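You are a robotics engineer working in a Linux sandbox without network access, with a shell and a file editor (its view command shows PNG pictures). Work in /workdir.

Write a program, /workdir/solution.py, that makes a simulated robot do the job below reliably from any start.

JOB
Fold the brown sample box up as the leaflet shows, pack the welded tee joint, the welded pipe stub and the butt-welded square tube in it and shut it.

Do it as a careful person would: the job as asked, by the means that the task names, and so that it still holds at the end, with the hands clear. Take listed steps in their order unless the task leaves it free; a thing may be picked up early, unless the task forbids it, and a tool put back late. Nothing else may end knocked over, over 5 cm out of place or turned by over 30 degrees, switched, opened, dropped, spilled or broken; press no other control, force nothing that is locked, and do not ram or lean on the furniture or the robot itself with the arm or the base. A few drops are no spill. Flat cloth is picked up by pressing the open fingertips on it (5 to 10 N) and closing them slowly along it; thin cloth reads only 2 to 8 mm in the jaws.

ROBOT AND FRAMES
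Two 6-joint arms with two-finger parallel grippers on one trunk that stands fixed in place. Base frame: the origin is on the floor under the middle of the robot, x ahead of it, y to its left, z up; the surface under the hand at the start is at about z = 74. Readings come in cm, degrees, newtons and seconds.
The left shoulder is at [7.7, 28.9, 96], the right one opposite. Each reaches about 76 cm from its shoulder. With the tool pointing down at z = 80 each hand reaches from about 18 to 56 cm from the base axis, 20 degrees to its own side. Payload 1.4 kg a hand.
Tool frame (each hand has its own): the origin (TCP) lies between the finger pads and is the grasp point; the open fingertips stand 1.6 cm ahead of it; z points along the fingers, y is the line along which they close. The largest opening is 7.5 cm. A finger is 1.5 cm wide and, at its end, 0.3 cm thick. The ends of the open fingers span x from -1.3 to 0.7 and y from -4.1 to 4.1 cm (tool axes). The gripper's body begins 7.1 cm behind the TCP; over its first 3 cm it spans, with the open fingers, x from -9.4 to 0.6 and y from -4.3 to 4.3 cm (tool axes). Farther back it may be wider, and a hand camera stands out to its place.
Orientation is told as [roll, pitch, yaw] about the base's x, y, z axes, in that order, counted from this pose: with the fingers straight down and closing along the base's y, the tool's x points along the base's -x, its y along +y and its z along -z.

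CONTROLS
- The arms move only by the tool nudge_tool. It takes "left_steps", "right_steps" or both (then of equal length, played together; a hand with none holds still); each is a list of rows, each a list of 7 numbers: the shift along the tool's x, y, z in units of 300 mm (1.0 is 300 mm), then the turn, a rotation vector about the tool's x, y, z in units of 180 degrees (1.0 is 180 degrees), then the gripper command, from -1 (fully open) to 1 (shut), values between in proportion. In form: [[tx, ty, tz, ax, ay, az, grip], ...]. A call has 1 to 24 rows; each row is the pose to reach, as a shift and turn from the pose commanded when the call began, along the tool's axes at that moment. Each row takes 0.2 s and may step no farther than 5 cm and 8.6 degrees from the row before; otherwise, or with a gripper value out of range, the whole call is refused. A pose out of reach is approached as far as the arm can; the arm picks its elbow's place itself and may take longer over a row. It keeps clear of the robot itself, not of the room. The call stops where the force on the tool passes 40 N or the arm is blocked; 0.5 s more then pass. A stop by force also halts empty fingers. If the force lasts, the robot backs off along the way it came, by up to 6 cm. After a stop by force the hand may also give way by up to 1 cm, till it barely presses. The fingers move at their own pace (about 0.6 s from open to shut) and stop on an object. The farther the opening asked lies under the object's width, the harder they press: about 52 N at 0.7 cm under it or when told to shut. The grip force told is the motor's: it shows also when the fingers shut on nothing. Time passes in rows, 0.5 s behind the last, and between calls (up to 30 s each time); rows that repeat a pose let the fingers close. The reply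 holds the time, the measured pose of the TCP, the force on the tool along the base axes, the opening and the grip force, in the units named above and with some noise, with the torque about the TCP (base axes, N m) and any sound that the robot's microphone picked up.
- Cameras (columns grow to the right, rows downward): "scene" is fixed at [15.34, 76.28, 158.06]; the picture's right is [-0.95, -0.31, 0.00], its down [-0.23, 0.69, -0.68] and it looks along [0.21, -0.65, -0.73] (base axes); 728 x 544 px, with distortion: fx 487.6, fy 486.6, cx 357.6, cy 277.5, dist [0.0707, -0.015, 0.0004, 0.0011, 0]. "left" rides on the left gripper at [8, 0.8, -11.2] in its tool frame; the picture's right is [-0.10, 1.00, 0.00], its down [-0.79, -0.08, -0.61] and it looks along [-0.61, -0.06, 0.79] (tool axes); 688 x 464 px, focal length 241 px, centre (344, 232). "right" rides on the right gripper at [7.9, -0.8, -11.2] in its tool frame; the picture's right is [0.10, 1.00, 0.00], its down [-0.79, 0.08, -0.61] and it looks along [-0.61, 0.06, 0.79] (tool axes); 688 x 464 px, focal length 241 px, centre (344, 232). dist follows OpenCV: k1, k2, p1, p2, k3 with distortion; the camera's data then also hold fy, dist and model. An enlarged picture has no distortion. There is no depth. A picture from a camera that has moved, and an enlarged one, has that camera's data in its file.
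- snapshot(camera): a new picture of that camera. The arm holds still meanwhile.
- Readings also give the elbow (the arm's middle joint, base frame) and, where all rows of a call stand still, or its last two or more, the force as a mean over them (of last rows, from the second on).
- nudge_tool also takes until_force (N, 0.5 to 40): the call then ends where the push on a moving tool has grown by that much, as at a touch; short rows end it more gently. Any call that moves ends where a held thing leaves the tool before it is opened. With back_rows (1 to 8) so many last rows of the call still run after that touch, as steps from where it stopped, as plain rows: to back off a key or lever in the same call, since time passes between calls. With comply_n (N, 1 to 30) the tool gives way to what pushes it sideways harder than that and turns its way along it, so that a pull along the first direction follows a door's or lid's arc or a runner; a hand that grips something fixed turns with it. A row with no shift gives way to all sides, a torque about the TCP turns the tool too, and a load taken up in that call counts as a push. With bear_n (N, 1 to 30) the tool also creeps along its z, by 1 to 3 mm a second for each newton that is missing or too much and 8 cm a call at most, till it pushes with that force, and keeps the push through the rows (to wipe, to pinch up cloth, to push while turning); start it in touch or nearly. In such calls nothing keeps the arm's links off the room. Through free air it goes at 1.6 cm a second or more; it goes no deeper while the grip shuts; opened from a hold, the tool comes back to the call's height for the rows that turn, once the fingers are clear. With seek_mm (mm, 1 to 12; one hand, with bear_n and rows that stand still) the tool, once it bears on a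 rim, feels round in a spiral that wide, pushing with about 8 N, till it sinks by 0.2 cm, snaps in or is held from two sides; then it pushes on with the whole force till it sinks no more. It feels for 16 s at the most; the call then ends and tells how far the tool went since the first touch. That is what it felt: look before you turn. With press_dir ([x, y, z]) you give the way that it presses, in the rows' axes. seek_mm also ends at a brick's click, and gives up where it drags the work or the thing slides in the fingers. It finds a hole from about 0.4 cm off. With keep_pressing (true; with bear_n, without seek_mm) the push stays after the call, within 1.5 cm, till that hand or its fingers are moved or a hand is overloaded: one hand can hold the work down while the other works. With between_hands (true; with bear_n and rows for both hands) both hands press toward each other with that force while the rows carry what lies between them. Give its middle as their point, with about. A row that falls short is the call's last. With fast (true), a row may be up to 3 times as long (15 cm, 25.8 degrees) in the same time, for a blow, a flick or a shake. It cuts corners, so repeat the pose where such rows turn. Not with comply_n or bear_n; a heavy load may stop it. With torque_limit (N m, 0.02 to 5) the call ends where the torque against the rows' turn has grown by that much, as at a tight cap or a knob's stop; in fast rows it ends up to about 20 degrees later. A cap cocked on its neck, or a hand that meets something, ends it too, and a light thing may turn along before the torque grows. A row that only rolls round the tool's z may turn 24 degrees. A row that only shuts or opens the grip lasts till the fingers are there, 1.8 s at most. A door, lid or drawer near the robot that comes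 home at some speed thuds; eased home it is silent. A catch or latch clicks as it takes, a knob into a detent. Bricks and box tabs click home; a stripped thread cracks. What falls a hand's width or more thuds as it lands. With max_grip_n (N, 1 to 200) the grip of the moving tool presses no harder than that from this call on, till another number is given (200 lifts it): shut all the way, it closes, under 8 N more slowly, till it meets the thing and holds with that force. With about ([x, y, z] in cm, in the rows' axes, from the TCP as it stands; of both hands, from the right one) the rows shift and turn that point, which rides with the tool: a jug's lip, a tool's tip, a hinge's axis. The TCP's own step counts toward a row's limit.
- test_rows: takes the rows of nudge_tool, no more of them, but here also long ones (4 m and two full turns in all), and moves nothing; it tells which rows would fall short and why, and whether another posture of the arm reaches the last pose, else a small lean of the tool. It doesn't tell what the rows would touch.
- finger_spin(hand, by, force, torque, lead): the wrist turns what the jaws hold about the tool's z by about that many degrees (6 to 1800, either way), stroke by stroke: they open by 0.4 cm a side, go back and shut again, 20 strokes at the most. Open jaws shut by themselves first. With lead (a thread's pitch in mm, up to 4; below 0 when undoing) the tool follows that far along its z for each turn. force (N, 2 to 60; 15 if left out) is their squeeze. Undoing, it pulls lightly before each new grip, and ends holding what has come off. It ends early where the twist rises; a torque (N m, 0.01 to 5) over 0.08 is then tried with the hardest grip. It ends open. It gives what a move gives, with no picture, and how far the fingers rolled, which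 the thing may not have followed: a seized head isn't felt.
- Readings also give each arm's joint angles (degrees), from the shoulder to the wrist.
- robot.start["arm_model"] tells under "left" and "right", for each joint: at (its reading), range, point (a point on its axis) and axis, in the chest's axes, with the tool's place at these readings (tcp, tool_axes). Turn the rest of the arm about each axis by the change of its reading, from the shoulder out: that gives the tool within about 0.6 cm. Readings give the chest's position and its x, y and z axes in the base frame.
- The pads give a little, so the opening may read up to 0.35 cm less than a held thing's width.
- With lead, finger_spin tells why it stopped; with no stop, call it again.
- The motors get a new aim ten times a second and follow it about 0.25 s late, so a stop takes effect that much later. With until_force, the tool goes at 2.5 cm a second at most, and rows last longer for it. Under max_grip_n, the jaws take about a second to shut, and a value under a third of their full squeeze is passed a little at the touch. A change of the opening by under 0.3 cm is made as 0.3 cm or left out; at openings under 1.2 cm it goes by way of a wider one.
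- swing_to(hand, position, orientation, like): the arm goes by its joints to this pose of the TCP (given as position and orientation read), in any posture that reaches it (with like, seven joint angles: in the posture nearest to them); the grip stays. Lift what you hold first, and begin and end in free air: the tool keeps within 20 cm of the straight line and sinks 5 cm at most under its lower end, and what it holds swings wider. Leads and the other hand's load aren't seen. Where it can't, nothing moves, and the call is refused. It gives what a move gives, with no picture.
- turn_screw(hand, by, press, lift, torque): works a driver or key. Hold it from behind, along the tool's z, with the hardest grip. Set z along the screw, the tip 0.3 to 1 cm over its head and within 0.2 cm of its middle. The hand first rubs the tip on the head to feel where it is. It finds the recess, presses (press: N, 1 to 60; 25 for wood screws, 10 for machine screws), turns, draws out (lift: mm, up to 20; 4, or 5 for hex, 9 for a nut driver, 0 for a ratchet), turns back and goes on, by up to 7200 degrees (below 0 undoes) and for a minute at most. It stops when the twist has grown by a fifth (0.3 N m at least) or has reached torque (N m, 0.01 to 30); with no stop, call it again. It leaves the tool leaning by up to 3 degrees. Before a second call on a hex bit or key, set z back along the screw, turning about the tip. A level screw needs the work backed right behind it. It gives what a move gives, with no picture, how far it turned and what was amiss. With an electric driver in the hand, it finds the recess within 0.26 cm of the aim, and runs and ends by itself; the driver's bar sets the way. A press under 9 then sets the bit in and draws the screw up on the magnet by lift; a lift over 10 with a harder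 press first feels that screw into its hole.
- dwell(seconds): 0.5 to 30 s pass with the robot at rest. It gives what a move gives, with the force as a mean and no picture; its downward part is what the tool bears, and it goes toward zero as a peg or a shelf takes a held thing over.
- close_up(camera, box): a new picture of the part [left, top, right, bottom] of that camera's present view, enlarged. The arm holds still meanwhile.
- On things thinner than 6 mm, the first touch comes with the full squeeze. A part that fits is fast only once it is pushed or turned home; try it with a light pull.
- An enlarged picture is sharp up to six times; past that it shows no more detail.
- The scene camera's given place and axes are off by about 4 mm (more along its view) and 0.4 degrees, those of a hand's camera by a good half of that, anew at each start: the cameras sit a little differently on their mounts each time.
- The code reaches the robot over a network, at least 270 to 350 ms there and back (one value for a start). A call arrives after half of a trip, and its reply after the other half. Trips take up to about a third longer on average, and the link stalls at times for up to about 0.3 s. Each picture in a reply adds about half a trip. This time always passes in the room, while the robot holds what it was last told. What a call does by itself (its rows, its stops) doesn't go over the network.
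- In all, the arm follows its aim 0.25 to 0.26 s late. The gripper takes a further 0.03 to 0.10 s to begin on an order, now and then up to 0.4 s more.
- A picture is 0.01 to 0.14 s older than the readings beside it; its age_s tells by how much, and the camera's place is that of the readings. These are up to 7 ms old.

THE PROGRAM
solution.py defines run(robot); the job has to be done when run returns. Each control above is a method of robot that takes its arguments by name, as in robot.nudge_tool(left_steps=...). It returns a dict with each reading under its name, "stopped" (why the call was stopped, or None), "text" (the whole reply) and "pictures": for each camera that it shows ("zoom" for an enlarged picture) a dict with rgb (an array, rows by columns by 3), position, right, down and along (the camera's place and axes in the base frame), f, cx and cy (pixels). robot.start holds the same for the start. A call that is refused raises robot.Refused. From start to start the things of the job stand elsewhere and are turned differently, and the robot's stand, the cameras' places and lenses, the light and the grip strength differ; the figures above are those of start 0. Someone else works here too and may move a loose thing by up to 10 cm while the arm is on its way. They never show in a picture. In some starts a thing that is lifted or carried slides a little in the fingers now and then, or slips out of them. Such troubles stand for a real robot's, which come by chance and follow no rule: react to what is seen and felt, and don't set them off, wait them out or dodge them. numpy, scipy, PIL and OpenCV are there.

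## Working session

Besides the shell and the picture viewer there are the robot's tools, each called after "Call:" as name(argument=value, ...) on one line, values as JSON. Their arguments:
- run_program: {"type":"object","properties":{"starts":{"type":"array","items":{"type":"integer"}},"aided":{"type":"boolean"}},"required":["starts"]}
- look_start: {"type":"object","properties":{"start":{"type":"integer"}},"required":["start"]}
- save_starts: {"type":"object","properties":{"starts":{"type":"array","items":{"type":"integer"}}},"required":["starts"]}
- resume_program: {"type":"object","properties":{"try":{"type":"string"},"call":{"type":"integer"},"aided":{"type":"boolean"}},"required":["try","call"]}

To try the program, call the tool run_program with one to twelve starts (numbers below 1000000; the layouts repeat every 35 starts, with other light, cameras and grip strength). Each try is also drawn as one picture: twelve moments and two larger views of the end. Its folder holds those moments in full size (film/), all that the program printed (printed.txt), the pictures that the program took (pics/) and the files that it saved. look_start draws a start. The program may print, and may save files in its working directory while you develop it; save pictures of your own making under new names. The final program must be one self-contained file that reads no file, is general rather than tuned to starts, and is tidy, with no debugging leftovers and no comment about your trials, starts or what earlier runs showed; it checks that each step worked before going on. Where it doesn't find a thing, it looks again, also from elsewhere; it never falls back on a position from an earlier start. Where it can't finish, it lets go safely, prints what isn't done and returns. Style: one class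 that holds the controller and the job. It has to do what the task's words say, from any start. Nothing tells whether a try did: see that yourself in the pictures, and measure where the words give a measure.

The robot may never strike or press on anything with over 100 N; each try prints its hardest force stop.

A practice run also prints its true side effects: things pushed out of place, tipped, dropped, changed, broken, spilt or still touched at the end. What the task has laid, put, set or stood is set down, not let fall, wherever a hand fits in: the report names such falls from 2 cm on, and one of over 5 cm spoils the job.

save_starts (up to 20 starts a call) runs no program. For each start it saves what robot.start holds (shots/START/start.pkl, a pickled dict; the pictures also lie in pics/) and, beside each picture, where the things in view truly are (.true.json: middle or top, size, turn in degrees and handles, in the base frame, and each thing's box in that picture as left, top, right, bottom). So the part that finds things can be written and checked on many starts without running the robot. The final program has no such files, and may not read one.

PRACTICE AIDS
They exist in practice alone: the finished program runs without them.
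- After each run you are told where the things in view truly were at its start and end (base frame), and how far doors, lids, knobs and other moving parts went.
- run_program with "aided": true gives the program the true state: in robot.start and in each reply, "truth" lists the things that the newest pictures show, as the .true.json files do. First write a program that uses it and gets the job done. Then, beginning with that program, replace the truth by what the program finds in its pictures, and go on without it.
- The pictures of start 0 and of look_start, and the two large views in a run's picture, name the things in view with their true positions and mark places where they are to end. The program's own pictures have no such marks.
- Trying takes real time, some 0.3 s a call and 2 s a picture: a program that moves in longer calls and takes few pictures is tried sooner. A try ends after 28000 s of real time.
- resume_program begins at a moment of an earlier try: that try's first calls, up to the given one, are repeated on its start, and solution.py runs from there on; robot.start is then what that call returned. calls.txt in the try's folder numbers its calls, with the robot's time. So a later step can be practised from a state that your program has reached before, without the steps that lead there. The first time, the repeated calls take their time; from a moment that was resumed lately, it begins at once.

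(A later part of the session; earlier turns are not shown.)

```bash
cd /workdir; cat src/d_room.py src/e_fold.py src/f_plan.py
```

```text
    # ------------------------------------------------------------------ the bench and the samples

    def sample_mask(self, cam, kind, pose, window):
        """How surely each pixel of a window shows steel, with a sample at (x, y, yaw).

        Upright faces mirror the bench, so that only the upward ones can be counted on."""
        rows, columns = window
        mask = np.zeros((rows.stop - rows.start, columns.stop - columns.start), np.float32)
        for corners, weight in ((slice(None), .25), (slice(1, None, 2), 1)):
            for piece in SAMPLES[kind]:
                pixels = self.project(cam, piece[corners] @ rot(Z, pose[2]).T + vec(*pose[:2], TABLE))
                hull = cv2.convexHull(np.int32(16 * (pixels - [columns.start + .5, rows.start + .5])))
                cv2.fillConvexPoly(mask, hull, weight, shift=4)
        return mask

    def fit_sample(self, cam, steel, window, centre):
        """For each kind of sample, the place where its outline best covers the steel in a window."""
        bare = cam['clear'][window] * (1 - steel)

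        def overlap(kind, pose):
            mask = self.sample_mask(cam, kind, pose, window)
            return steel[mask > 0].sum() / (steel.sum() + (mask * bare).sum())

        found = {}
        for kind in SAMPLES:
            pose = max((vec(*centre, yaw) for yaw in range(0, 180, 15)), key=lambda pose: overlap(kind, pose))
            for size in (.8, .8, .4, .4, .4, .2, .2, .1):
                for step in np.diag([size, size, 12 * size]):
                    pose = max((pose, pose - step, pose + step), key=lambda pose: overlap(kind, pose))
            found[kind] = SimpleNamespace(kind=kind, centre=pose[:2], yaw=pose[2], match=overlap(kind, pose))
        return found

    def find_samples(self, view):
        """The grey patches on the blue bench or on card, each with its fits as a sample."""
        cam = self.camera(view)
        tone, light = cam['tone'], cam['light']
        bench = np.float32(tone < -.85)
        level = gaussian_filter(light * bench, 25) / (gaussian_filter(bench, 25) + 1e-6)
        on_card = self.outline(cam, self.frames()) > 0
        steel = np.where(on_card, -tone / .4, (tone + .9 + .45 * np.clip(light - level, -.7, .3)) / .35)
        steel = np.clip(steel, 0, 1) * (tone < -.15) * cam['clear']
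        patches = cv2.morphologyEx(np.uint8(steel > .55), cv2.MORPH_OPEN, np.ones((4, 4)))
        _, labels, boxes, middles = cv2.connectedComponentsWithStats(
            cv2.morphologyEx(patches, cv2.MORPH_CLOSE, np.ones((3, 3))))
        parts = []
        for label, ((left, top, width, height, area), middle) in enumerate(zip(boxes, middles)):
            x, y, _ = centre = self.ground(cam, middle + .5, TABLE + 1.1)
            scale = cam['f'] / ((centre - cam['eye']) @ cam['axes'][:, 2])
            whole = min(left, top, labels.shape[1] - left - width, len(labels) - top - height) > 1
            on_bench = self.bench_edge < x < 78 and self.bench_end < y < 55
            if not (whole and on_bench and scale > 4.5 and 6 < area / scale ** 2 < 65):
                continue
            pad = int(1.5 * scale)
            window = (slice(max(top - pad, 0), min(top + height + pad, len(labels))),
                      slice(max(left - pad, 0), min(left + width + pad, labels.shape[1])))
            near = cv2.dilate(np.uint8(labels[window] == label), np.ones((5, 5))) > 0
            around = (bench[window] > 0) | (steel[window] < .3) & (on_card[window] | (tone[window] < -.5))
            if around[~near].mean() > .5 and cam['clear'][window][near].mean() > .92:
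                parts.append(self.fit_sample(cam, steel[window] * near, window, centre[:2]))
        return parts

    def map_bench(self, views):
        """Find the bench's near edge and right end, and how far each spot is from what stands on it."""
        free, seen = np.zeros((2, *PLAN_SIZE), bool)
        for cam in map(self.camera, views):
            blue = (cam['tone'] < -.72) & (cam['light'] < np.median(cam['light'][cam['tone'] < -.85]) + .7)
            card = cv2.dilate(self.outline(cam, self.frames()), np.ones((9, 9))) > 0
            free |= self.top_view(cam, np.float32(blue & (cam['clear'] > 0) | card)) > .5
            seen |= self.top_view(cam, np.float32(cam['clear'])) > .5
        x, y = np.meshgrid(*(corner + np.arange(size) for corner, size in zip(PLAN_CORNER, PLAN_SIZE)), indexing='ij')
        _, labels, boxes, _ = cv2.connectedComponentsWithStats(
            cv2.morphologyEx(np.uint8(free), cv2.MORPH_OPEN, np.ones((3, 3))))
        bench = labels == 1 + boxes[1:, 4].argmax()
        self.bench_edge = np.percentile([x[bench[:, j], j].min() for j in np.flatnonzero(bench.sum(0) > 8)], 25)
        self.bench_end = np.percentile([y[i, bench[i]].min() for i in np.flatnonzero(bench.sum(1) > 8)], 20)
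        taken = seen & ~free & (x > self.bench_edge + 25) & (y > self.bench_end + 5)
        taken = cv2.morphologyEx(np.uint8(taken), cv2.MORPH_OPEN, np.ones((3, 3)))
        _, labels, boxes, _ = cv2.connectedComponentsWithStats(taken)
        taken = (taken > 0) & (boxes[labels, 4] > 60) | (x == x.max())
        self.room = distance_transform_edt(~taken) - distance_transform_edt(taken)

    # ------------------------------------------------------------------ folding one flap

    def flap(self, name, offset, camera):
        """A flap seen from a place along its crease; the hand's camera is on side `camera`."""
        parent, (u, v), (du, dv), _ = PANELS[name]
        turns, shifts = self.frames()
        R, t = turns[NAMES.index(parent)], shifts[NAMES.index(parent)]
        out, up = R @ vec(du, dv, 0), R[:, 2]
        back = camera * np.cross(out, up)

        def way(angle):
            return out * cos(angle) + up * sin(angle)

        def axes(angle, lean=0):
            return tool_axes(-way(angle) * cos(lean) - back * sin(lean), back)

        def pad(width):
            """End of the outer pad (width > 0) or the inner one (width < 0)."""
            return TIP + Y * np.sign(axes(90)[:, 1] @ out) * width / 2 - .3 * X

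        return SimpleNamespace(name=name, hinge=R @ vec(u, v, 0) + t + offset * back, out=out, up=up,
                               length=FLAPS.get(name, [0])[0], back=back, way=way, axes=axes, pad=pad)

    def touch_down(self, hand, point, R, at, push, load_at=None):
        """Come down gently on a surface and bear on it."""
        self.move({hand: [self.aim(hand, point - .4 * Z, R, at)]}, step=.5, hold=1)
        load_at = at if load_at is None else load_at
        landed = self.point(hand, load_at)
        self.move({hand: [self.aim(hand, landed, R, load_at, -push * Z)]}, step=1, hold=1)

    def straddle(self, hand, flap, angle, inset, push):
        """Bear on the card `inset` behind a crease, with the other finger beyond the flap's edge."""
        outside = flap.length * cos(angle) + .65
        width, R = min(OPEN, outside + inset), flap.axes(86)
        start = flap.hinge + outside * flap.out - CARD / 2 * Z
        above = self.aim(hand, start + (1.5 + flap.length * sin(angle)) * Z, R, flap.pad(width))
        near = self.aim(hand, start + 1.3 * Z, R, flap.pad(width))
        self.move({hand: [(*above, width), above, near]}, step=1.5, hold=1)
        self.settle(hand, near)
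        self.touch_down(hand, start, R, flap.pad(width), push, flap.pad(-width * .6))
        return width, self.point(hand, flap.pad(-width))

    def break_crease(self, hand, flap, angle, inset, roll=34, push=22):
        """Bend a low flap up: one finger bears down behind the crease, the other lifts the edge."""
        width, pivot = self.straddle(hand, flap, angle, inset, push)
        reach, force = flap.length * cos(angle), -Z * push - 5 * flap.out
        self.move({hand: [(*self.aim(hand, pivot + .2 * w * flap.out, flap.axes(86), flap.pad(-.6 * w), force), w)
                          for w in (width, reach - .1)]}, hold=5, max_grip_n=12.5)
        width = self.width(hand)
        self.note('closed', hand)
        pivot = self.point(hand, flap.pad(-width))
        way = [(*self.aim(hand, pivot, flap.axes(90 + a), flap.pad(-width + a / 130),
                          force * np.interp(a, [14, 40], [1, .7])), reach - .5)
               for a in np.linspace(-4, roll, 8)]
        way.append(self.aim(hand, pivot, flap.axes(90 + roll), flap.pad(-width), force / 2))
        self.move({hand: way}, turn=8)
        self.note('rolled', hand)
        pivot, width = self.point(hand, flap.pad(-self.width(hand))), min(OPEN, width + 1)
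        self.move({hand: [(*self.aim(hand, pivot, flap.axes(90 + roll / 2), flap.pad(-width), -2 * Z), width),
                          self.aim(hand, pivot + 6 * Z, flap.axes(90), flap.pad(-width))]}, max_grip_n=200)

    def grab(self, hand, flap, angle, push=18):
        """Shut the jaws on a half-raised flap, which stands it up. Returns how deep it is held."""
        width, pivot = self.straddle(hand, flap, angle, .6, push)
        R, along, across = flap.axes(87), flap.way(87), flap.way(-3)

        def edge(a):
            return flap.hinge + flap.length * flap.way(a) + CARD / 2 * flap.way(a - 90)

        lap = edge(angle)[2] - TABLE
        contact = min(CARD + lap * np.tan(np.radians(87 - angle)), flap.length)
        flex = pivot - (edge(angle) - lap * along + across * (.65 - width))
        way = [(*self.command[hand], width)]
        for w in np.r_[steps(width - .65, contact, .4), steps(contact, .6, .3), 0]:
            a = max(angle, 87 - atan2(max(w - CARD, 0), lap))
            share = np.interp(a, [30, 65], [1, .3])
            pad = edge(a) - lap * along - across * w + share * flex
            way.append((*self.aim(hand, pad, R, flap.pad(-w), -Z * push * share), w))
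        self.move({hand: way}, hold=3, max_grip_n=200)
        self.note('grabbed', hand, lap)
        return lap

    def swing(self, hand, flap, lap, angles):
        """Turn a flap that is held `lap` deep about its crease."""
        self.move({hand: [self.aim(hand, flap.hinge + (flap.length - lap) * flap.way(a),
                                   flap.axes(a), flap.pad(0), -3 * Z) for a in angles]}, turn=5, hold=1)

    def press_over(self, hand, flap, angle, wait, goal=170, roll=30, push=20):
        """Over-fold a raised flap: one finger holds the card down, the other closes over the flap."""
        width, pivot = self.straddle(hand, flap, angle, flap.length + .4, push)
        shut = (width - flap.length * cos(angle) - .65) * sin(goal) / sin(goal - roll) + .1
        way = [(-3, width)] + [(a, width - a / roll) for a in steps(0, roll, 4)]
        way += [(roll, w) for w in steps(width - 1, shut, .4)] + [(roll, shut)] * 3
        way = [(*self.aim(hand, pivot, flap.axes(90 + a), flap.pad(-w + a / 130),
                          -push * Z - flap.out * np.interp(w, [shut, 3, 5], [2, 4, 1])), w) for a, w in way]
        self.move({hand: way}, turn=4, max_grip_n=25)
        self.call('dwell', seconds=wait)
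        self.note('over', hand)
        self.move({hand: [(*self.aim(hand, pivot + rise * Z, flap.axes(90 + a), flap.pad(-w), -force * Z), w)
                          for a, w, rise, force in ((roll, width - 1.5, 0, push * .6), (0, width - 1, 0, 2),
                                                    (0, width - 1, flap.length + 2, 0))]},
                  step=1.5, max_grip_n=200)

    def let_go(self, hand, width=3., back=5.):
        self.set_jaws(hand, width, hold=2)
        p, R = self.tool(hand)
        self.move({hand: [self.aim(hand, p - back * R[:, 2], R, 0 * TIP)]})

    # ------------------------------------------------------------------ holding the work down

    def hold_down(self, hand, spot, R, push, width=0):
        """Bear down with the fingertips at `spot` (u, v, height over the base), and stay there."""
        at = TIP + X * (.3 if R[2, 0] < 0 else -.9)
        self.approach(hand, self.aim(hand, self.on('base', *spot[:2], max(7, spot[2] + 2.5)), R, at), width)
        point = self.on('base', *spot)
        self.move({hand: [self.aim(hand, point + 1.5 * Z, R, at)]}, step=1.5, hold=1)
        self.touch_down(hand, point, R, at, push)

    def lift_off(self, hand, up=6):
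        p, R = self.tool(hand)
        self.move({hand: [self.aim(hand, p, R, 0 * TIP), self.aim(hand, p + up * Z, R, 0 * TIP)]}, step=2)

    # ------------------------------------------------------------------ pinching and turning

    def bent(self, angles):
        """The state with some creases at other angles."""
        state = self.state.copy()
        state[[CREASE[name] for name in angles]] = list(angles.values())
        return state

    @staticmethod
    def grip(name, uv, out, camera, lean=0):
        """A pinch on a panel at uv, from direction `out`, given in the blank's own axes."""
        out = vec(*out, 0)
        back = camera * np.cross(out, Z)
        return NAMES.index(name), vec(*uv, 0), tool_axes(-out * cos(lean) - back * sin(lean), back)

    def edge_grip(self, place, lap, lean=0):
        """The pinch on a flap's edge, `lap` deep."""
        name, offset, camera = place
        _, crease, out, _ = PANELS[name]
        spot = vec(*crease) + (FLAPS[name][0] - lap) * vec(*out) + offset * camera * vec(out[1], -out[0])
        return self.grip(name, spot, out, camera, lean)

    def slope(self, place):
        """How steeply a flap's edge stands over its crease."""
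        flap = self.flap(*place)
        rise = self.gripped(self.edge_grip(place, 0))[0] - flap.hinge
        return atan2(rise[2], np.sign(rise @ flap.out) * np.linalg.norm(rise[:2]))

    def holds_card(self, hand):
        return .12 < self.width(hand) < .9

    def gripped(self, grip, state=None):
        """Place of the fingertips and tool axes for a pinch."""
        panel, spot, axes = grip
        turns, shifts = self.frames(state)
        return turns[panel] @ spot + shifts[panel], turns[panel] @ axes

    def pinch(self, hand, grip, angles, width=4.):
        """Come down over a standing panel and shut the fingers, bringing creases to `angles`."""
        def ends():
            return self.gripped(grip)[0], *self.gripped(grip, self.bent(angles))

        here, there, R = ends()
        self.approach(hand, self.aim(hand, here - 5.5 * R[:, 2], R, PAD), width)
        here, there, R = ends()
        self.move({hand: [self.aim(hand, here - back * R[:, 2], R, PAD) for back in (3.5, 0)]}, step=1.5, hold=1)
        self.move({hand: [(*self.aim(hand, here + (there - here) * t, R, PAD), width * (1 - t))
                          for t in steps(0, 1, .2)]}, hold=3)
        self.note('pinched', hand)
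        if not self.holds_card(hand):
            raise Trouble(f'the {NAMES[grip[0]]} was missed')

    def carry(self, hand, grip, states, push=1.5):
        """Take the box through these states by a pinched panel, bearing down on the bench."""
        self.move({hand: [self.aim(hand, *self.gripped(grip, state), PAD, -push * Z)
                          for state in states]}, turn=6, hold=1)

    # ------------------------------------------------------------------ choosing how and where

    def displaced(self, places, points, axes=None):
        """Points (and tool axes) that ride with the box, if it stood at each of `places`."""
        x, y, yaw = self.state[BOX]
        turns = Rotation.from_euler('z', places[:, 2:] - yaw, degrees=True).as_matrix()
        points = (points - vec(x, y, 0)) @ np.swapaxes(turns, 1, 2) + places[:, None] * [1, 1, 0]
        return points if axes is None else (points, turns[:, None] @ axes)

    def free_places(self):
        """Places (x, y, yaw) to which the box can be slid without meeting anything."""
        here = self.state[BOX]
        places = np.stack(np.meshgrid(np.arange(30, 51, 1.5), np.arange(-2, 29, 3),
                                      np.arange(-28, 36, 7)), -1).reshape(-1, 3)
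        places[:, 2] = here[2] + wrap(places[:, 2] - here[2], 180)
        rim = self.rim()

        def room(places):
            points = self.displaced(places, rim)
            return np.array([self.clearance(points).min(1), points[..., 0].mean(1) - self.bench_edge - 4])

        needed = np.minimum(room(here[None]) - .2, 1.5)
        free = [(room(here + (places - here) * t) >= needed).all(0) for t in (.25, .5, .75, 1)]
        return places[np.all(free, 0)]

    def rate(self, option, places):
        """Score of a way of doing a step, for each place of the box."""
        points, axes = (np.array(part) for part in zip(*option.poses))
        ease = self.ease(option.hand, *self.displaced(places, points, axes), getattr(option, 'part', None)).min(1)
        return np.interp(ease, [-200, 8, 16], [-200, 8, 9]) - option.cost

    def bodies(self, option, place):
        """The arm's balls at the poses of each stage in which the two hands work side by side."""
        def body(point, axes):
            point, axes = self.displaced(place[None], point[None], axes[None])
            return self.body(option.hand, *self.aim(option.hand, point[0, 0], axes[0, 0], PAD), 3)

        return [np.vstack([body(*pose) for pose in stage]) for stage in option.stages]

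    def best(self, places, costs, role, helper=None):
        """The best (score, place, way, way of the other hand); the two arms have to keep apart."""
        ways, aids = list(role()), list(helper()) if helper else []
        scores = np.array([self.rate(way, places) for way in ways])
        aid_scores = np.array([self.rate(aid, places) for aid in aids] or [np.full(len(places), 9)])
        bounds = np.minimum(scores, aid_scores.max(0)) - costs
        order = np.dstack(np.unravel_index(np.argsort(-bounds, axis=None), bounds.shape))[0]
        i, k = order[0]
        best = (bounds[i, k] - 100 * bool(aids), places[k], ways[i],
                aids[aid_scores[:, k].argmax()] if aids else None)
        for i, k in order[:120 if aids else 0]:
            if bounds[i, k] <= best[0] or scores[i, k] < 0:
                break
            working = self.bodies(ways[i], places[k])
            for j in np.argsort(-aid_scores[:, k]):
                score = min(scores[i, k], aid_scores[j, k])
                if score - costs[k] <= best[0] or score < 0:
                    break
                gap = min(map(self.gap, working, self.bodies(aids[j], places[k])))
                score = min(score, 2.5 * gap) - costs[k]
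                if score > best[0]:
                    best = (score, places[k], ways[i], aids[j])
        return best

    def choose(self, role, helper=None):
        """The best of the ways that `role` and `helper` list; the box is slid to where they go well."""
        for _ in range(3):
            here = self.state[BOX]
            places = np.vstack([here, self.free_places()])
            effort = np.linalg.norm((places - here) * [1, 1, .3], axis=1)
            score, place, *_ = self.best(places, 3 * (effort > 0) + .15 * effort, role, helper)
            self.note('choose', None, score, place)
            if np.array_equal(place, here):
                break
            self.slide_box(place)
        score, _, way, aid = self.best(self.state[BOX][None], [0], role, helper)
        self.note('chose', None, way.hand, str(way.tag), str(aid and aid.tag), score)
        if score + way.cost < -1:
            raise Trouble('the box cannot be brought within reach')
        for hand in HANDS if helper else [OTHER[way.hand]]:
            self.park(hand)
        return (way, aid) if helper else way

    def ways_to_hold(self, hand, v, leans):
        """Ways to bear on the base at v, with the fingers pointing so many degrees towards the lid."""
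        base = self.frames()[0][0]
        for camera, aside, lean in product((-1, 1), (-20, -10, 0, 10, 20), leans):
            R = tool_axes(base @ vec(tan(aside), tan(lean), -1), camera * base @ X)
            u = 2 * camera + aside / 10
            poses = [(self.on('base', u, v, height), R) for height in (0, 8)]
            yield SimpleNamespace(hand=hand, spot=(u, v, CARD / 2), R=R, poses=poses, stages=[poses[:1]],
                                  cost=abs(aside) / 20, tag=(camera, aside, lean))

    def ways_to_slide(self):
        """Pinches on a raised side; as long as both lie flat, fingertips pressed on the base."""
        sides = [(name, su) for name, su in (('left side', -1), ('right side', 1)) if self.angle(name) > 45]
        grips = [(self.grip(name, (su * 13.3, v), (su, 0), camera, lean), {name: 88}, abs(lean) / 20 + abs(v) / 10)
                 for (name, su), v, camera, lean in product(sides, (-3, 0, 3), (-1, 1), (-20, 0, 20))]
        grips = grips or [((0, vec(u, v, CARD / 2), tool_axes(-Z, rot(Z, spin) @ X)), {}, abs(u) / 10)
                          for u, v, spin in product((-5, 0, 5), (0, 5), range(0, 360, 45))]
        for hand, (grip, angles, cost) in product(HANDS, grips):
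            point, R = self.gripped(grip, self.bent(angles))
            yield SimpleNamespace(hand=hand, grip=grip, angles=angles, cost=cost, poses=[(point, R), (point + 6 * Z, R)])

    def slide_box(self, goal):
        """Slide the box to the place `goal`, or as far towards it as one grip goes."""
        here, ways = self.state[BOX], list(self.ways_to_slide())
        for share in (1, .6, .3):
            places = here + np.linspace(0, share, 12)[:, None] * (goal - here)
            way = max(ways, key=lambda way: self.rate(way, places).min())
            if self.rate(way, places).min() > 1:
                break
        hand = way.hand
        self.park(OTHER[hand])
        if way.angles:
            self.pinch(hand, way.grip, way.angles)
        else:
            self.hold_down(hand, way.grip[1], way.poses[0][1], 9, OPEN)
        states = np.tile(self.bent(way.angles), (len(places), 1))
        states[:, BOX] = np.linspace(self.state[BOX], places[-1], len(places))
        self.carry(hand, way.grip, states, push=0 if way.angles else 9)
        self.let_go(hand, 4.5 if way.angles else OPEN, 6)
        self.state[BOX] = places[-1]
        self.moved(1.2)
        self.look(hand)
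        self.note('slid')
```

```bash
cd /workdir; cat src/g_steps.py src/h_lid.py
```

```text
    # ------------------------------------------------------------------ sides, ears, wings and flap

    def ways_to_lift(self, name, tops):
        """Hands and places for lifting a flap by its edge and turning it to one of `tops`."""
        for hand, offset, camera, top in product(HANDS, FLAPS[name][1], (-1, 1), tops):
            flap = self.flap(name, offset, camera)
            poses = [(flap.hinge + out * flap.out + up * Z, flap.axes(angle)) for out, up, angle in
                     ((2.5, 0, 86), (2.5, 8, 90), (2, 2, 124), (-2, 0, 86), (-2, 8, 90))]
            poses.append((flap.hinge + (flap.length - 1.5) * flap.way(top), flap.axes(top)))
            yield SimpleNamespace(hand=hand, name=name, place=(name, offset, camera), top=top, poses=poses,
                                  cost=abs(offset) / 10 + (max(tops) - top) / 12, tag=(name, offset, camera, top))

    def loosen(self, hand, place, slope, inset, roll):
        """Work at a crease until its flap's edge stands at `slope`."""
        name, flap = place[0], self.flap(*place)
        self.approach(hand, self.aim(hand, flap.hinge + 2 * flap.out + 7 * Z, flap.axes(90)), OPEN)
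        for _ in range(4):
            if self.slope(place) >= slope:
                return
            self.break_crease(hand, self.flap(*place), self.slope(place), inset, roll)
            self.moved(.6, {name: (self.angle(name) + slope, 2 + slope / 2)})
            self.look(hand)
            self.note('broken')
        if self.slope(place) < .7 * slope:
            raise Trouble(f'the {name} does not lift')

    def fold_flap(self, names, upright, tops, wait):
        """Fold the handiest of these flaps so far over, and for so long, that it springs back to upright."""
        way = self.choose(lambda: (way for name in names for way in self.ways_to_lift(name, tops)))
        hand, name, place, lap = way.hand, way.name, way.place, 1.7
        if self.angle(name) > 48:
            self.pinch(hand, self.edge_grip(place, lap), {name: 87})
        else:
            self.loosen(hand, place, 11.5, 1.2, 34)
            lap = self.grab(hand, self.flap(*place), self.slope(place))
            if not self.holds_card(hand):
                raise Trouble(f'the {name} was missed')
        top = way.top if lap < 3 else min(way.top, 125)
        self.swing(hand, self.flap(*place), lap, steps(87, top, 8))
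        self.call('dwell', seconds=wait if top > 130 or name == 'lid flap' else .5); self.note('top', hand)
        self.swing(hand, self.flap(*place), lap, steps(top, 85, 8))
        self.let_go(hand, 6, 5)
        self.moved(1, {name: (.6 * top - 5, 25)})
        self.look(hand); self.note('swung')
        for _ in range(2 if top < 130 else 0):
            if 48 < self.angle(name) < upright:
                self.press_over(hand, self.flap(*place), self.angle(name), wait)
                self.moved(.7, {name: (upright, 15)})
                self.look(hand); self.note('pressed')

    def fold_ear(self, names, top, wait):
        """Pinch the handiest of these ears from above, and twist it in."""
        def ways():
            for name, hand, camera, stand in product(names, HANDS, (-1, 1), (80, 87)):
                side, crease, _, _ = PANELS[name]
                su, sv = np.sign(crease)
                grip = self.grip(name, (su * 13.6, sv * 12.3), (su, 0), camera)
                poses = [self.gripped(grip, self.bent({side: stand, name: a})) for a in (self.angle(name), 80, 120, top)]
                yield SimpleNamespace(hand=hand, name=name, grip=grip, angles={side: stand}, cost=(87 - stand) / 10,
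                                      poses=poses + [(p + 6 * Z, R) for p, R in poses[:3:2]], tag=(name, camera, stand))

        def twist(start, end, push):
            self.carry(hand, way.grip, [self.bent({**way.angles, name: a}) for a in steps(start, end, 10)], push)

        way = self.choose(ways)
        hand, name = way.hand, way.name
        self.pinch(hand, way.grip, way.angles)
        twist(self.angle(name), top, 5)
        self.call('dwell', seconds=wait); self.note('top', hand)
        twist(top, 95, 3)
        self.let_go(hand, 2.5, 4)
        self.moved(.6, {name: (85, 25), PANELS[name][0]: (self.angle(PANELS[name][0]), 3)})
        self.look(hand); self.note('ear')

    # ------------------------------------------------------------------ the rolled front

    def front_hand(self):
        return 'right' if cos(self.state[BOX[2]]) > 0 else 'left'

    def curl(self):
        return self.angle('wall top') + self.angle('inner wall')

    def front_edge(self, flap, wall, curl):
        """The outer corner of the front's edge, at these angles of the wall and of what is above it."""
        return flap.hinge + 5.31 * flap.way(wall) + 5.8 * flap.way(wall + curl) + CARD / 2 * flap.way(wall + curl - 90)

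    def lift_path(self, place, wall0, curl0):
        """Rows (place, tool axes, point of the tool, opening, push) that lift the front by its edge."""
        flap, path = self.flap('front wall', *place), []
        for wall, curl, lap, tool, width, inward, up in through(
                (wall0, curl0, 1.2, 86, 6, 6, -1), (wall0 + 10, curl0 + 12, 1.2, 68, 6, 6, 1),
                (45, curl0 + 12, 1.5, 68, 5, 4, 0), (88, curl0 + 12, 1.8, 87, 4, 4, 0), size=5):
            tip = self.front_edge(flap, wall, curl) - lap * flap.way(tool)
            tip[2] = max(tip[2], TABLE)
            path.append((tip, flap.axes(tool), flap.pad(width), width, up * Z - inward * flap.out))
        return path

    def roll_path(self, place, rows):
        """Rows (place, tool axes, point of the tool, opening, push) for the finger that rolls the front in."""
        flap = self.flap('front wall', *place)
        return [(flap.hinge - inside * flap.out + height * Z, flap.axes(tool), flap.pad(-width), width,
                 -inward * flap.out - down * Z) for inside, height, tool, width, inward, down in rows]

    def commands(self, hand, path):
        return [(*self.aim(hand, p, R, at, push), width) for p, R, at, width, push in path]

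    @staticmethod
    def poses(path):
        return [(p + R @ (PAD - at), R) for p, R, at, _, _ in path]

    def choose_for_front(self):
        """One hand lifts and rolls the front, while the other holds the base."""
        def ways():
            for place in product((-5, -2.5, 0, 2.5, 5), (-1, 1)):
                lift = self.poses(self.lift_path(place, 0, 4)[::4]) * bool(self.angle('front wall') < 30)
                roll = self.poses(self.roll_path(place, [(-7, 7, 70, 3, 0, 0), *ROLL[::3], (.8, 1, 98, 1, 0, 0)]))
                yield SimpleNamespace(hand=self.front_hand(), place=place, cost=abs(place[0]) / 10, tag=place,
                                      poses=lift + roll + [(p + 6 * Z, R) for p, R in (lift[:1] + roll[::4])],
                                      stages=[lift[-1:] + roll[1:]])

        return self.choose(ways, lambda: self.ways_to_hold(OTHER[self.front_hand()], 2.5, (-20, -30)))

    def fold_front(self):
        """Raise the front wall, roll its top and the inner wall over, and click the tabs home."""
        if self.angle('front wall') < 30 and self.slope(('wall top', 0, 1)) < 2.5:
            way = self.choose(lambda: self.ways_to_lift('wall top', (90,)))
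            self.loosen(way.hand, way.place, 2.5, 1.1, 28)
        way, aid = self.choose_for_front()
        self.hold_down(aid.hand, aid.spot, aid.R, 20); self.note('held', aid.hand); self.mark('held')
        if self.angle('front wall') < 30:
            self.raise_front(way.hand, way.place)
        self.mark('raised')
        self.roll_front(way.hand, way.place)
        self.mark('rolled')
        self.latch_front(way.hand, way.place, aid)

    def raise_front(self, hand, place):
        p, R, at, width, _ = self.lift_path(place, self.angle('front wall'), self.curl())[0]
        self.approach(hand, self.aim(hand, p + 6 * Z, R, at), width)
        path = self.lift_path(place, self.angle('front wall'), self.curl())
        p, R, at, width, _ = path[0]
        start = p + .8 * self.flap('front wall', *place).out
        near = self.aim(hand, start + 1.3 * Z, R, at)
        self.move({hand: [near]}, step=1.5, hold=1)
        self.settle(hand, near)
        self.touch_down(hand, start, R, at, 2)
        commands = self.commands(hand, path)
        self.move({hand: commands[:1]}, step=.7, hold=2)
        self.move({hand: commands[1:]}, hold=3); self.note('lift', hand)
        self.move({hand: [self.aim(hand, p, R, at) for p, R, at, _, _ in path[:-12:-2]]})
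        self.lift_off(hand, 5)
        self.moved(.7, {'front wall': (40, 20), 'wall top': (self.angle('wall top') + 5, 5)})
        self.look(hand); self.note('raised')
        if self.angle('front wall') < 30:
            raise Trouble('the front wall did not come up')

    def creep(self, hand, path):
        """Follow a path row by row, making up for what the soft joints give."""
        lead = np.zeros(3)
        for p, R, at, width, push in path:
            for _ in range(3):
                self.move({hand: [(*self.aim(hand, p + lead, R, at, push), width)]}, step=1, turn=4, hold=1)
                miss = self.point(hand, at) - p
                lead = np.clip(lead - .7 * miss, [-2.5, -2.5, -3.5], [2.5, 2.5, 0])
                self.note('r', hand, lead)
                if np.linalg.norm(np.maximum(miss, [-9, -9, 0])) < .7:
                    break

    def roll_front(self, hand, place):
        flap, wall, curl = self.flap('front wall', *place), self.angle('front wall'), self.curl()
        lap = np.interp(wall + curl, [80, 110], [1.7, 2.2])
        tip = self.front_edge(flap, wall, curl) - lap * flap.way(max(wall + curl, 86)) - flap.hinge
        inside, height = -tip @ flap.out, tip[2]
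        rows = [(inside - 2.2, height, 72, 3, 0, 0), (inside - .4, height, 72, 3, 0, 0)]
        rows += [(-2.5, 8.9, 72, 4, 1, 0)] * bool(curl < 30) + [row for row in ROLL if row[1] < 5.6 + 4.3 * cos(curl + 5)]
        path = self.roll_path(place, rows)
        self.travel(hand, self.commands(hand, path)[0][:2], 3)
        self.tips = True
        self.creep(hand, path[1:])

    def latch_front(self, hand, place, aid):
        """Squeeze the foot of the rolled wall until its tabs find their slots, and press them home."""
        def squeeze(widths, tool, grip, push):
            foot = flap.hinge + (.15 + 4.5 * tan(tool - 90)) * flap.out + 1. * Z
            self.move({hand: [(*self.aim(hand, foot, flap.axes(tool), flap.pad(w), -push * Z), w) for w in widths]},
                      hold=4, max_grip_n=grip)
            self.note(f'{tool} {grip} {widths[-1]}', hand, str(self.clicks))

        flap, self.clicks = self.flap('front wall', *place), 0
        for tool in (98, 98, 101, 95):
            squeeze([3, 2.5, 2, 1.5, 1, 0], tool, 200, 4)
            for grip in (20, 11, 6):
                squeeze([0], tool, grip, 8)
            squeeze([3], 91, 200, 2)
            squeeze([2, 1, 0, 0], 91, 7, 0)
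            if self.width(hand) < 1.3 or self.clicks:
                break
        foot, R = self.point(hand, PAD), flap.axes(90)
        squeeze([3], 90, 200, 0)
        for inside in (.15, .4, -.1):
            top = vec(*foot[:2], flap.hinge[2] + 5.6) - inside * flap.out
            above = self.aim(hand, top + 1.5 * Z, R, PAD)
            self.move({hand: [above, (*above, 0)]}, hold=3)
            self.settle(hand, above)
            self.touch_down(hand, top, R, PAD, 26); self.note('press', hand, str(self.clicks))
            self.lift_off(hand, 2)
            if self.clicks >= 2:
                break
        self.lift_off(aid.hand, 7)
        self.lift_off(hand, 3)
        self.park(aid.hand)
        self.moved(.5, {**{f'{side} side': (88, 2) for side in HANDS}, **{f'{side} front ear': (90, 1) for side in HANDS}})
        if self.clicks:
            self.moved(0, {'front wall': (90, .5), 'wall top': (89, .04), 'inner wall': (91, .04)})
        else:
            self.moved(0, {'front wall': (65, 15), 'wall top': (45, 15), 'inner wall': (55, 15)})
        self.look(hand); self.note('front'); self.tips = False

    # ------------------------------------------------------------------ the back wall and the lid

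    def lift_lid(self):
        """Break the back wall's crease: lift the lid by a wing, while the other hand holds the base."""
        def states(wing, walls):
            return [self.bent({'back wall': wall, 'lid': 0, wing: 88}) for wall in walls]

        def ways():
            for (wing, su), (camera, lean), top in product((('left lid wing', -1), ('right lid wing', 1)),
                                                           ((1, 20), (1, 38), (-1, -20)), (66, 55)):
                grip = self.grip(wing, (su * 12.3, 21), (su, 0), -su * camera, lean)
                poses = [self.gripped(grip, state) for state in states(wing, (0, top / 2, top))]
                poses += [(p - 6 * R[:, 2], R) for p, R in poses[:2]]
                yield SimpleNamespace(hand=OTHER[self.front_hand()], wing=wing, grip=grip, top=top, poses=poses,
                                      stages=[poses], cost=(66 - top) / 10, tag=(wing, camera, lean, top))

        way, aid = self.choose(ways, lambda: self.ways_to_hold(self.front_hand(), 3, (15, 28)))
        hand = way.hand
        self.hold_down(aid.hand, aid.spot, aid.R, 18); self.note('held', aid.hand)
        self.pinch(hand, way.grip, {way.wing: 88})
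        self.carry(hand, way.grip, states(way.wing, steps(self.angle('back wall'), way.top, 5)), 0); self.note('up', hand)
        self.call('dwell', seconds=8)
        self.carry(hand, way.grip, states(way.wing, steps(way.top, 24, 5)), 0)
        self.let_go(hand, 5, 6)
        self.lift_off(aid.hand, 7)
        self.moved(.5, {'back wall': (20, 10), 'lid': (0, 6), way.wing: (self.angle(way.wing), 4)})
        self.look(hand); self.note('lifted')

    def raise_back(self):
        """Push the lid upright from behind, while the other hand holds the base."""
        wall, lid = self.angle('back wall'), self.angle('lid')
        if wall < 10:
            return self.lift_lid()
        back = [(89, lid, 3.5, 0, 90, OPEN, 0), (55, lid, 3, .5, 90, OPEN, 0),
                (42, lid, -1, 1.5, 88, OPEN, 0), (42, lid, -6.5, 1.5, 84, OPEN, 0)]
        way, aid = self.choose(lambda: self.ways_astride_lid(self.lid_corners(wall, lid)[:4], back),
                               lambda: self.ways_to_hold(self.front_hand(), 1, (15, 28)))
        self.hold_down(aid.hand, aid.spot, aid.R, 16); self.note('held', aid.hand)
        self.push_lid(way.hand, way.place, 4)
        self.call('dwell', seconds=8); self.note('upright', way.hand)
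        self.follow_lid(way.hand, way.place, back)
        self.lift_off(aid.hand, 7)
        self.moved(.5, {'back wall': (44, 12), 'lid': (lid, 8)})
        self.look(way.hand); self.note('raised')

    def ways_astride_lid(self, helped, alone):
        """Places for the hand on the lid's end; the other hand helps on the first part of its way."""
        for place in product((-3, 0, 3), (-1, 1), (0, 22)):
            helped_poses, lone_poses = (self.poses(self.lid_path(place, leg)[::-3]) for leg in (helped, alone))
            yield SimpleNamespace(hand=OTHER[self.front_hand()], place=place, cost=abs(place[0]) / 6 + place[2] / 20,
                                  poses=helped_poses + lone_poses, stages=[helped_poses], tag=place)

    def lid_path(self, place, corners):
        """Rows (place, tool axes, point of the tool, opening, push) for a hand astride the lid's end."""
        crease, path = self.flap('back wall', *place[:2]), []
        for wall, lid, below, away, tool, width, push in through(*corners, size=5):
            corner = crease.hinge + 5.31 * crease.way(wall) + 16.32 * crease.way(wall + lid)
            down, normal = (crease.way(max(wall + lid, tool) + turn) for turn in (180, -90))
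            path.append((corner + below * down + (CARD / 2 + away) * normal, crease.axes(tool, place[2]),
                         crease.pad(width), width, -push * normal))
        return path

    @staticmethod
    def lid_corners(wall, lid):
        """The lid's way: angles of wall and lid, the outer fingertip's distance from the lid's end
        and from its face, the tool's angle, the opening and the push."""
        tool, push = np.interp(wall + lid, [15, 40], [72, 90]), np.interp(wall + lid, [20, 45], [3.5, 0])
        return [(wall, lid, -4, 1.5, tool, OPEN, 0), (wall, lid, 2.5, 1.5, tool, OPEN, 0),
                (wall, lid, 2.5, 0, tool, OPEN, push), (89, max(lid, 0), 3.5, 0, 90, OPEN, 1.5), (90, max(lid, 30), 4, 0, 90, OPEN, 3),
                (90, 54, 4, 0, 86, OPEN, 2), (90, 56, 4, 0, 88, 6.3, 2), (90, 58, 4, 0, 98, 5.5, 2),
                (90, 62, 4, 0, 110, 4.4, 2), (90, 74, 4, 0, 120, 4.3, 2.5), (90, 82, 4, 0, 122, 4.4, 2.5),
                (90, 82, 4, 0, 95, 4.8, 2.5), (90, 84, 4, 0, 85, OPEN, 3), (90, 90, 4, 0, 80, OPEN, 10)]

    def follow_lid(self, hand, place, corners):
        for a, b in zip(corners, corners[1:]):
            self.move({hand: self.commands(hand, self.lid_path(place, [a, b]))}, step=1.5); self.note('lid', hand)

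    def push_lid(self, hand, place, legs):
        """Get a finger behind the lid's end, and go the first legs of the lid's way."""
        def corners():
            return self.lid_corners(self.angle('back wall'), self.angle('lid'))

        self.approach(hand, self.commands(hand, self.lid_path(place, corners()))[0][:2], OPEN)
        self.follow_lid(hand, place, corners()[:legs])
        return corners()[legs - 1:]

    def shut_lid(self):
        """Swing the lid over with one finger behind it, while the other finger tucks its flap in.

        At first the other hand stands on the bench before the box, so that it cannot slide."""
        def aids():
            base = self.frames()[0][0]
            R = tool_axes(base @ vec(0, tan(33), -1), -base @ Y)
            for u in (-2, 0, 2):
                poses = [(self.on('base', u, v, height), R) for v, height in ((-10.7, 0), (-10.7, 8), (-20, 4))]
                yield SimpleNamespace(hand=self.front_hand(), spot=(u, -10.7, -CARD / 2), R=R, poses=poses,
                                      stages=[poses[:1]], cost=abs(u) / 4, tag=u)

        corners = self.lid_corners(self.angle('back wall'), self.angle('lid'))
        way, aid = self.choose(lambda: self.ways_astride_lid(corners[:5], corners[4:]), aids)
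        hand = way.hand
        self.hold_down(aid.hand, aid.spot, aid.R, 10, OPEN); self.note('held', aid.hand); self.tips = True
        rest = self.push_lid(hand, way.place, 5)
        self.lift_off(aid.hand, 1)
        self.move({aid.hand: [self.aim(aid.hand, *aid.poses[2], PAD)]})
        self.moved(1, {'back wall': (88, 3), 'lid': (rest[0][1], 10)})
        self.look(aid.hand); self.note('looked'); self.mark('over')
        self.park(aid.hand)
        self.follow_lid(hand, way.place, rest)
        self.lift_off(hand, 8)
        self.call('dwell', seconds=10)
        self.moved(.7, {'back wall': (88, 10), 'lid': (85, 15), 'lid flap': (88, 3)})
        self.look(hand); self.note('end')
```

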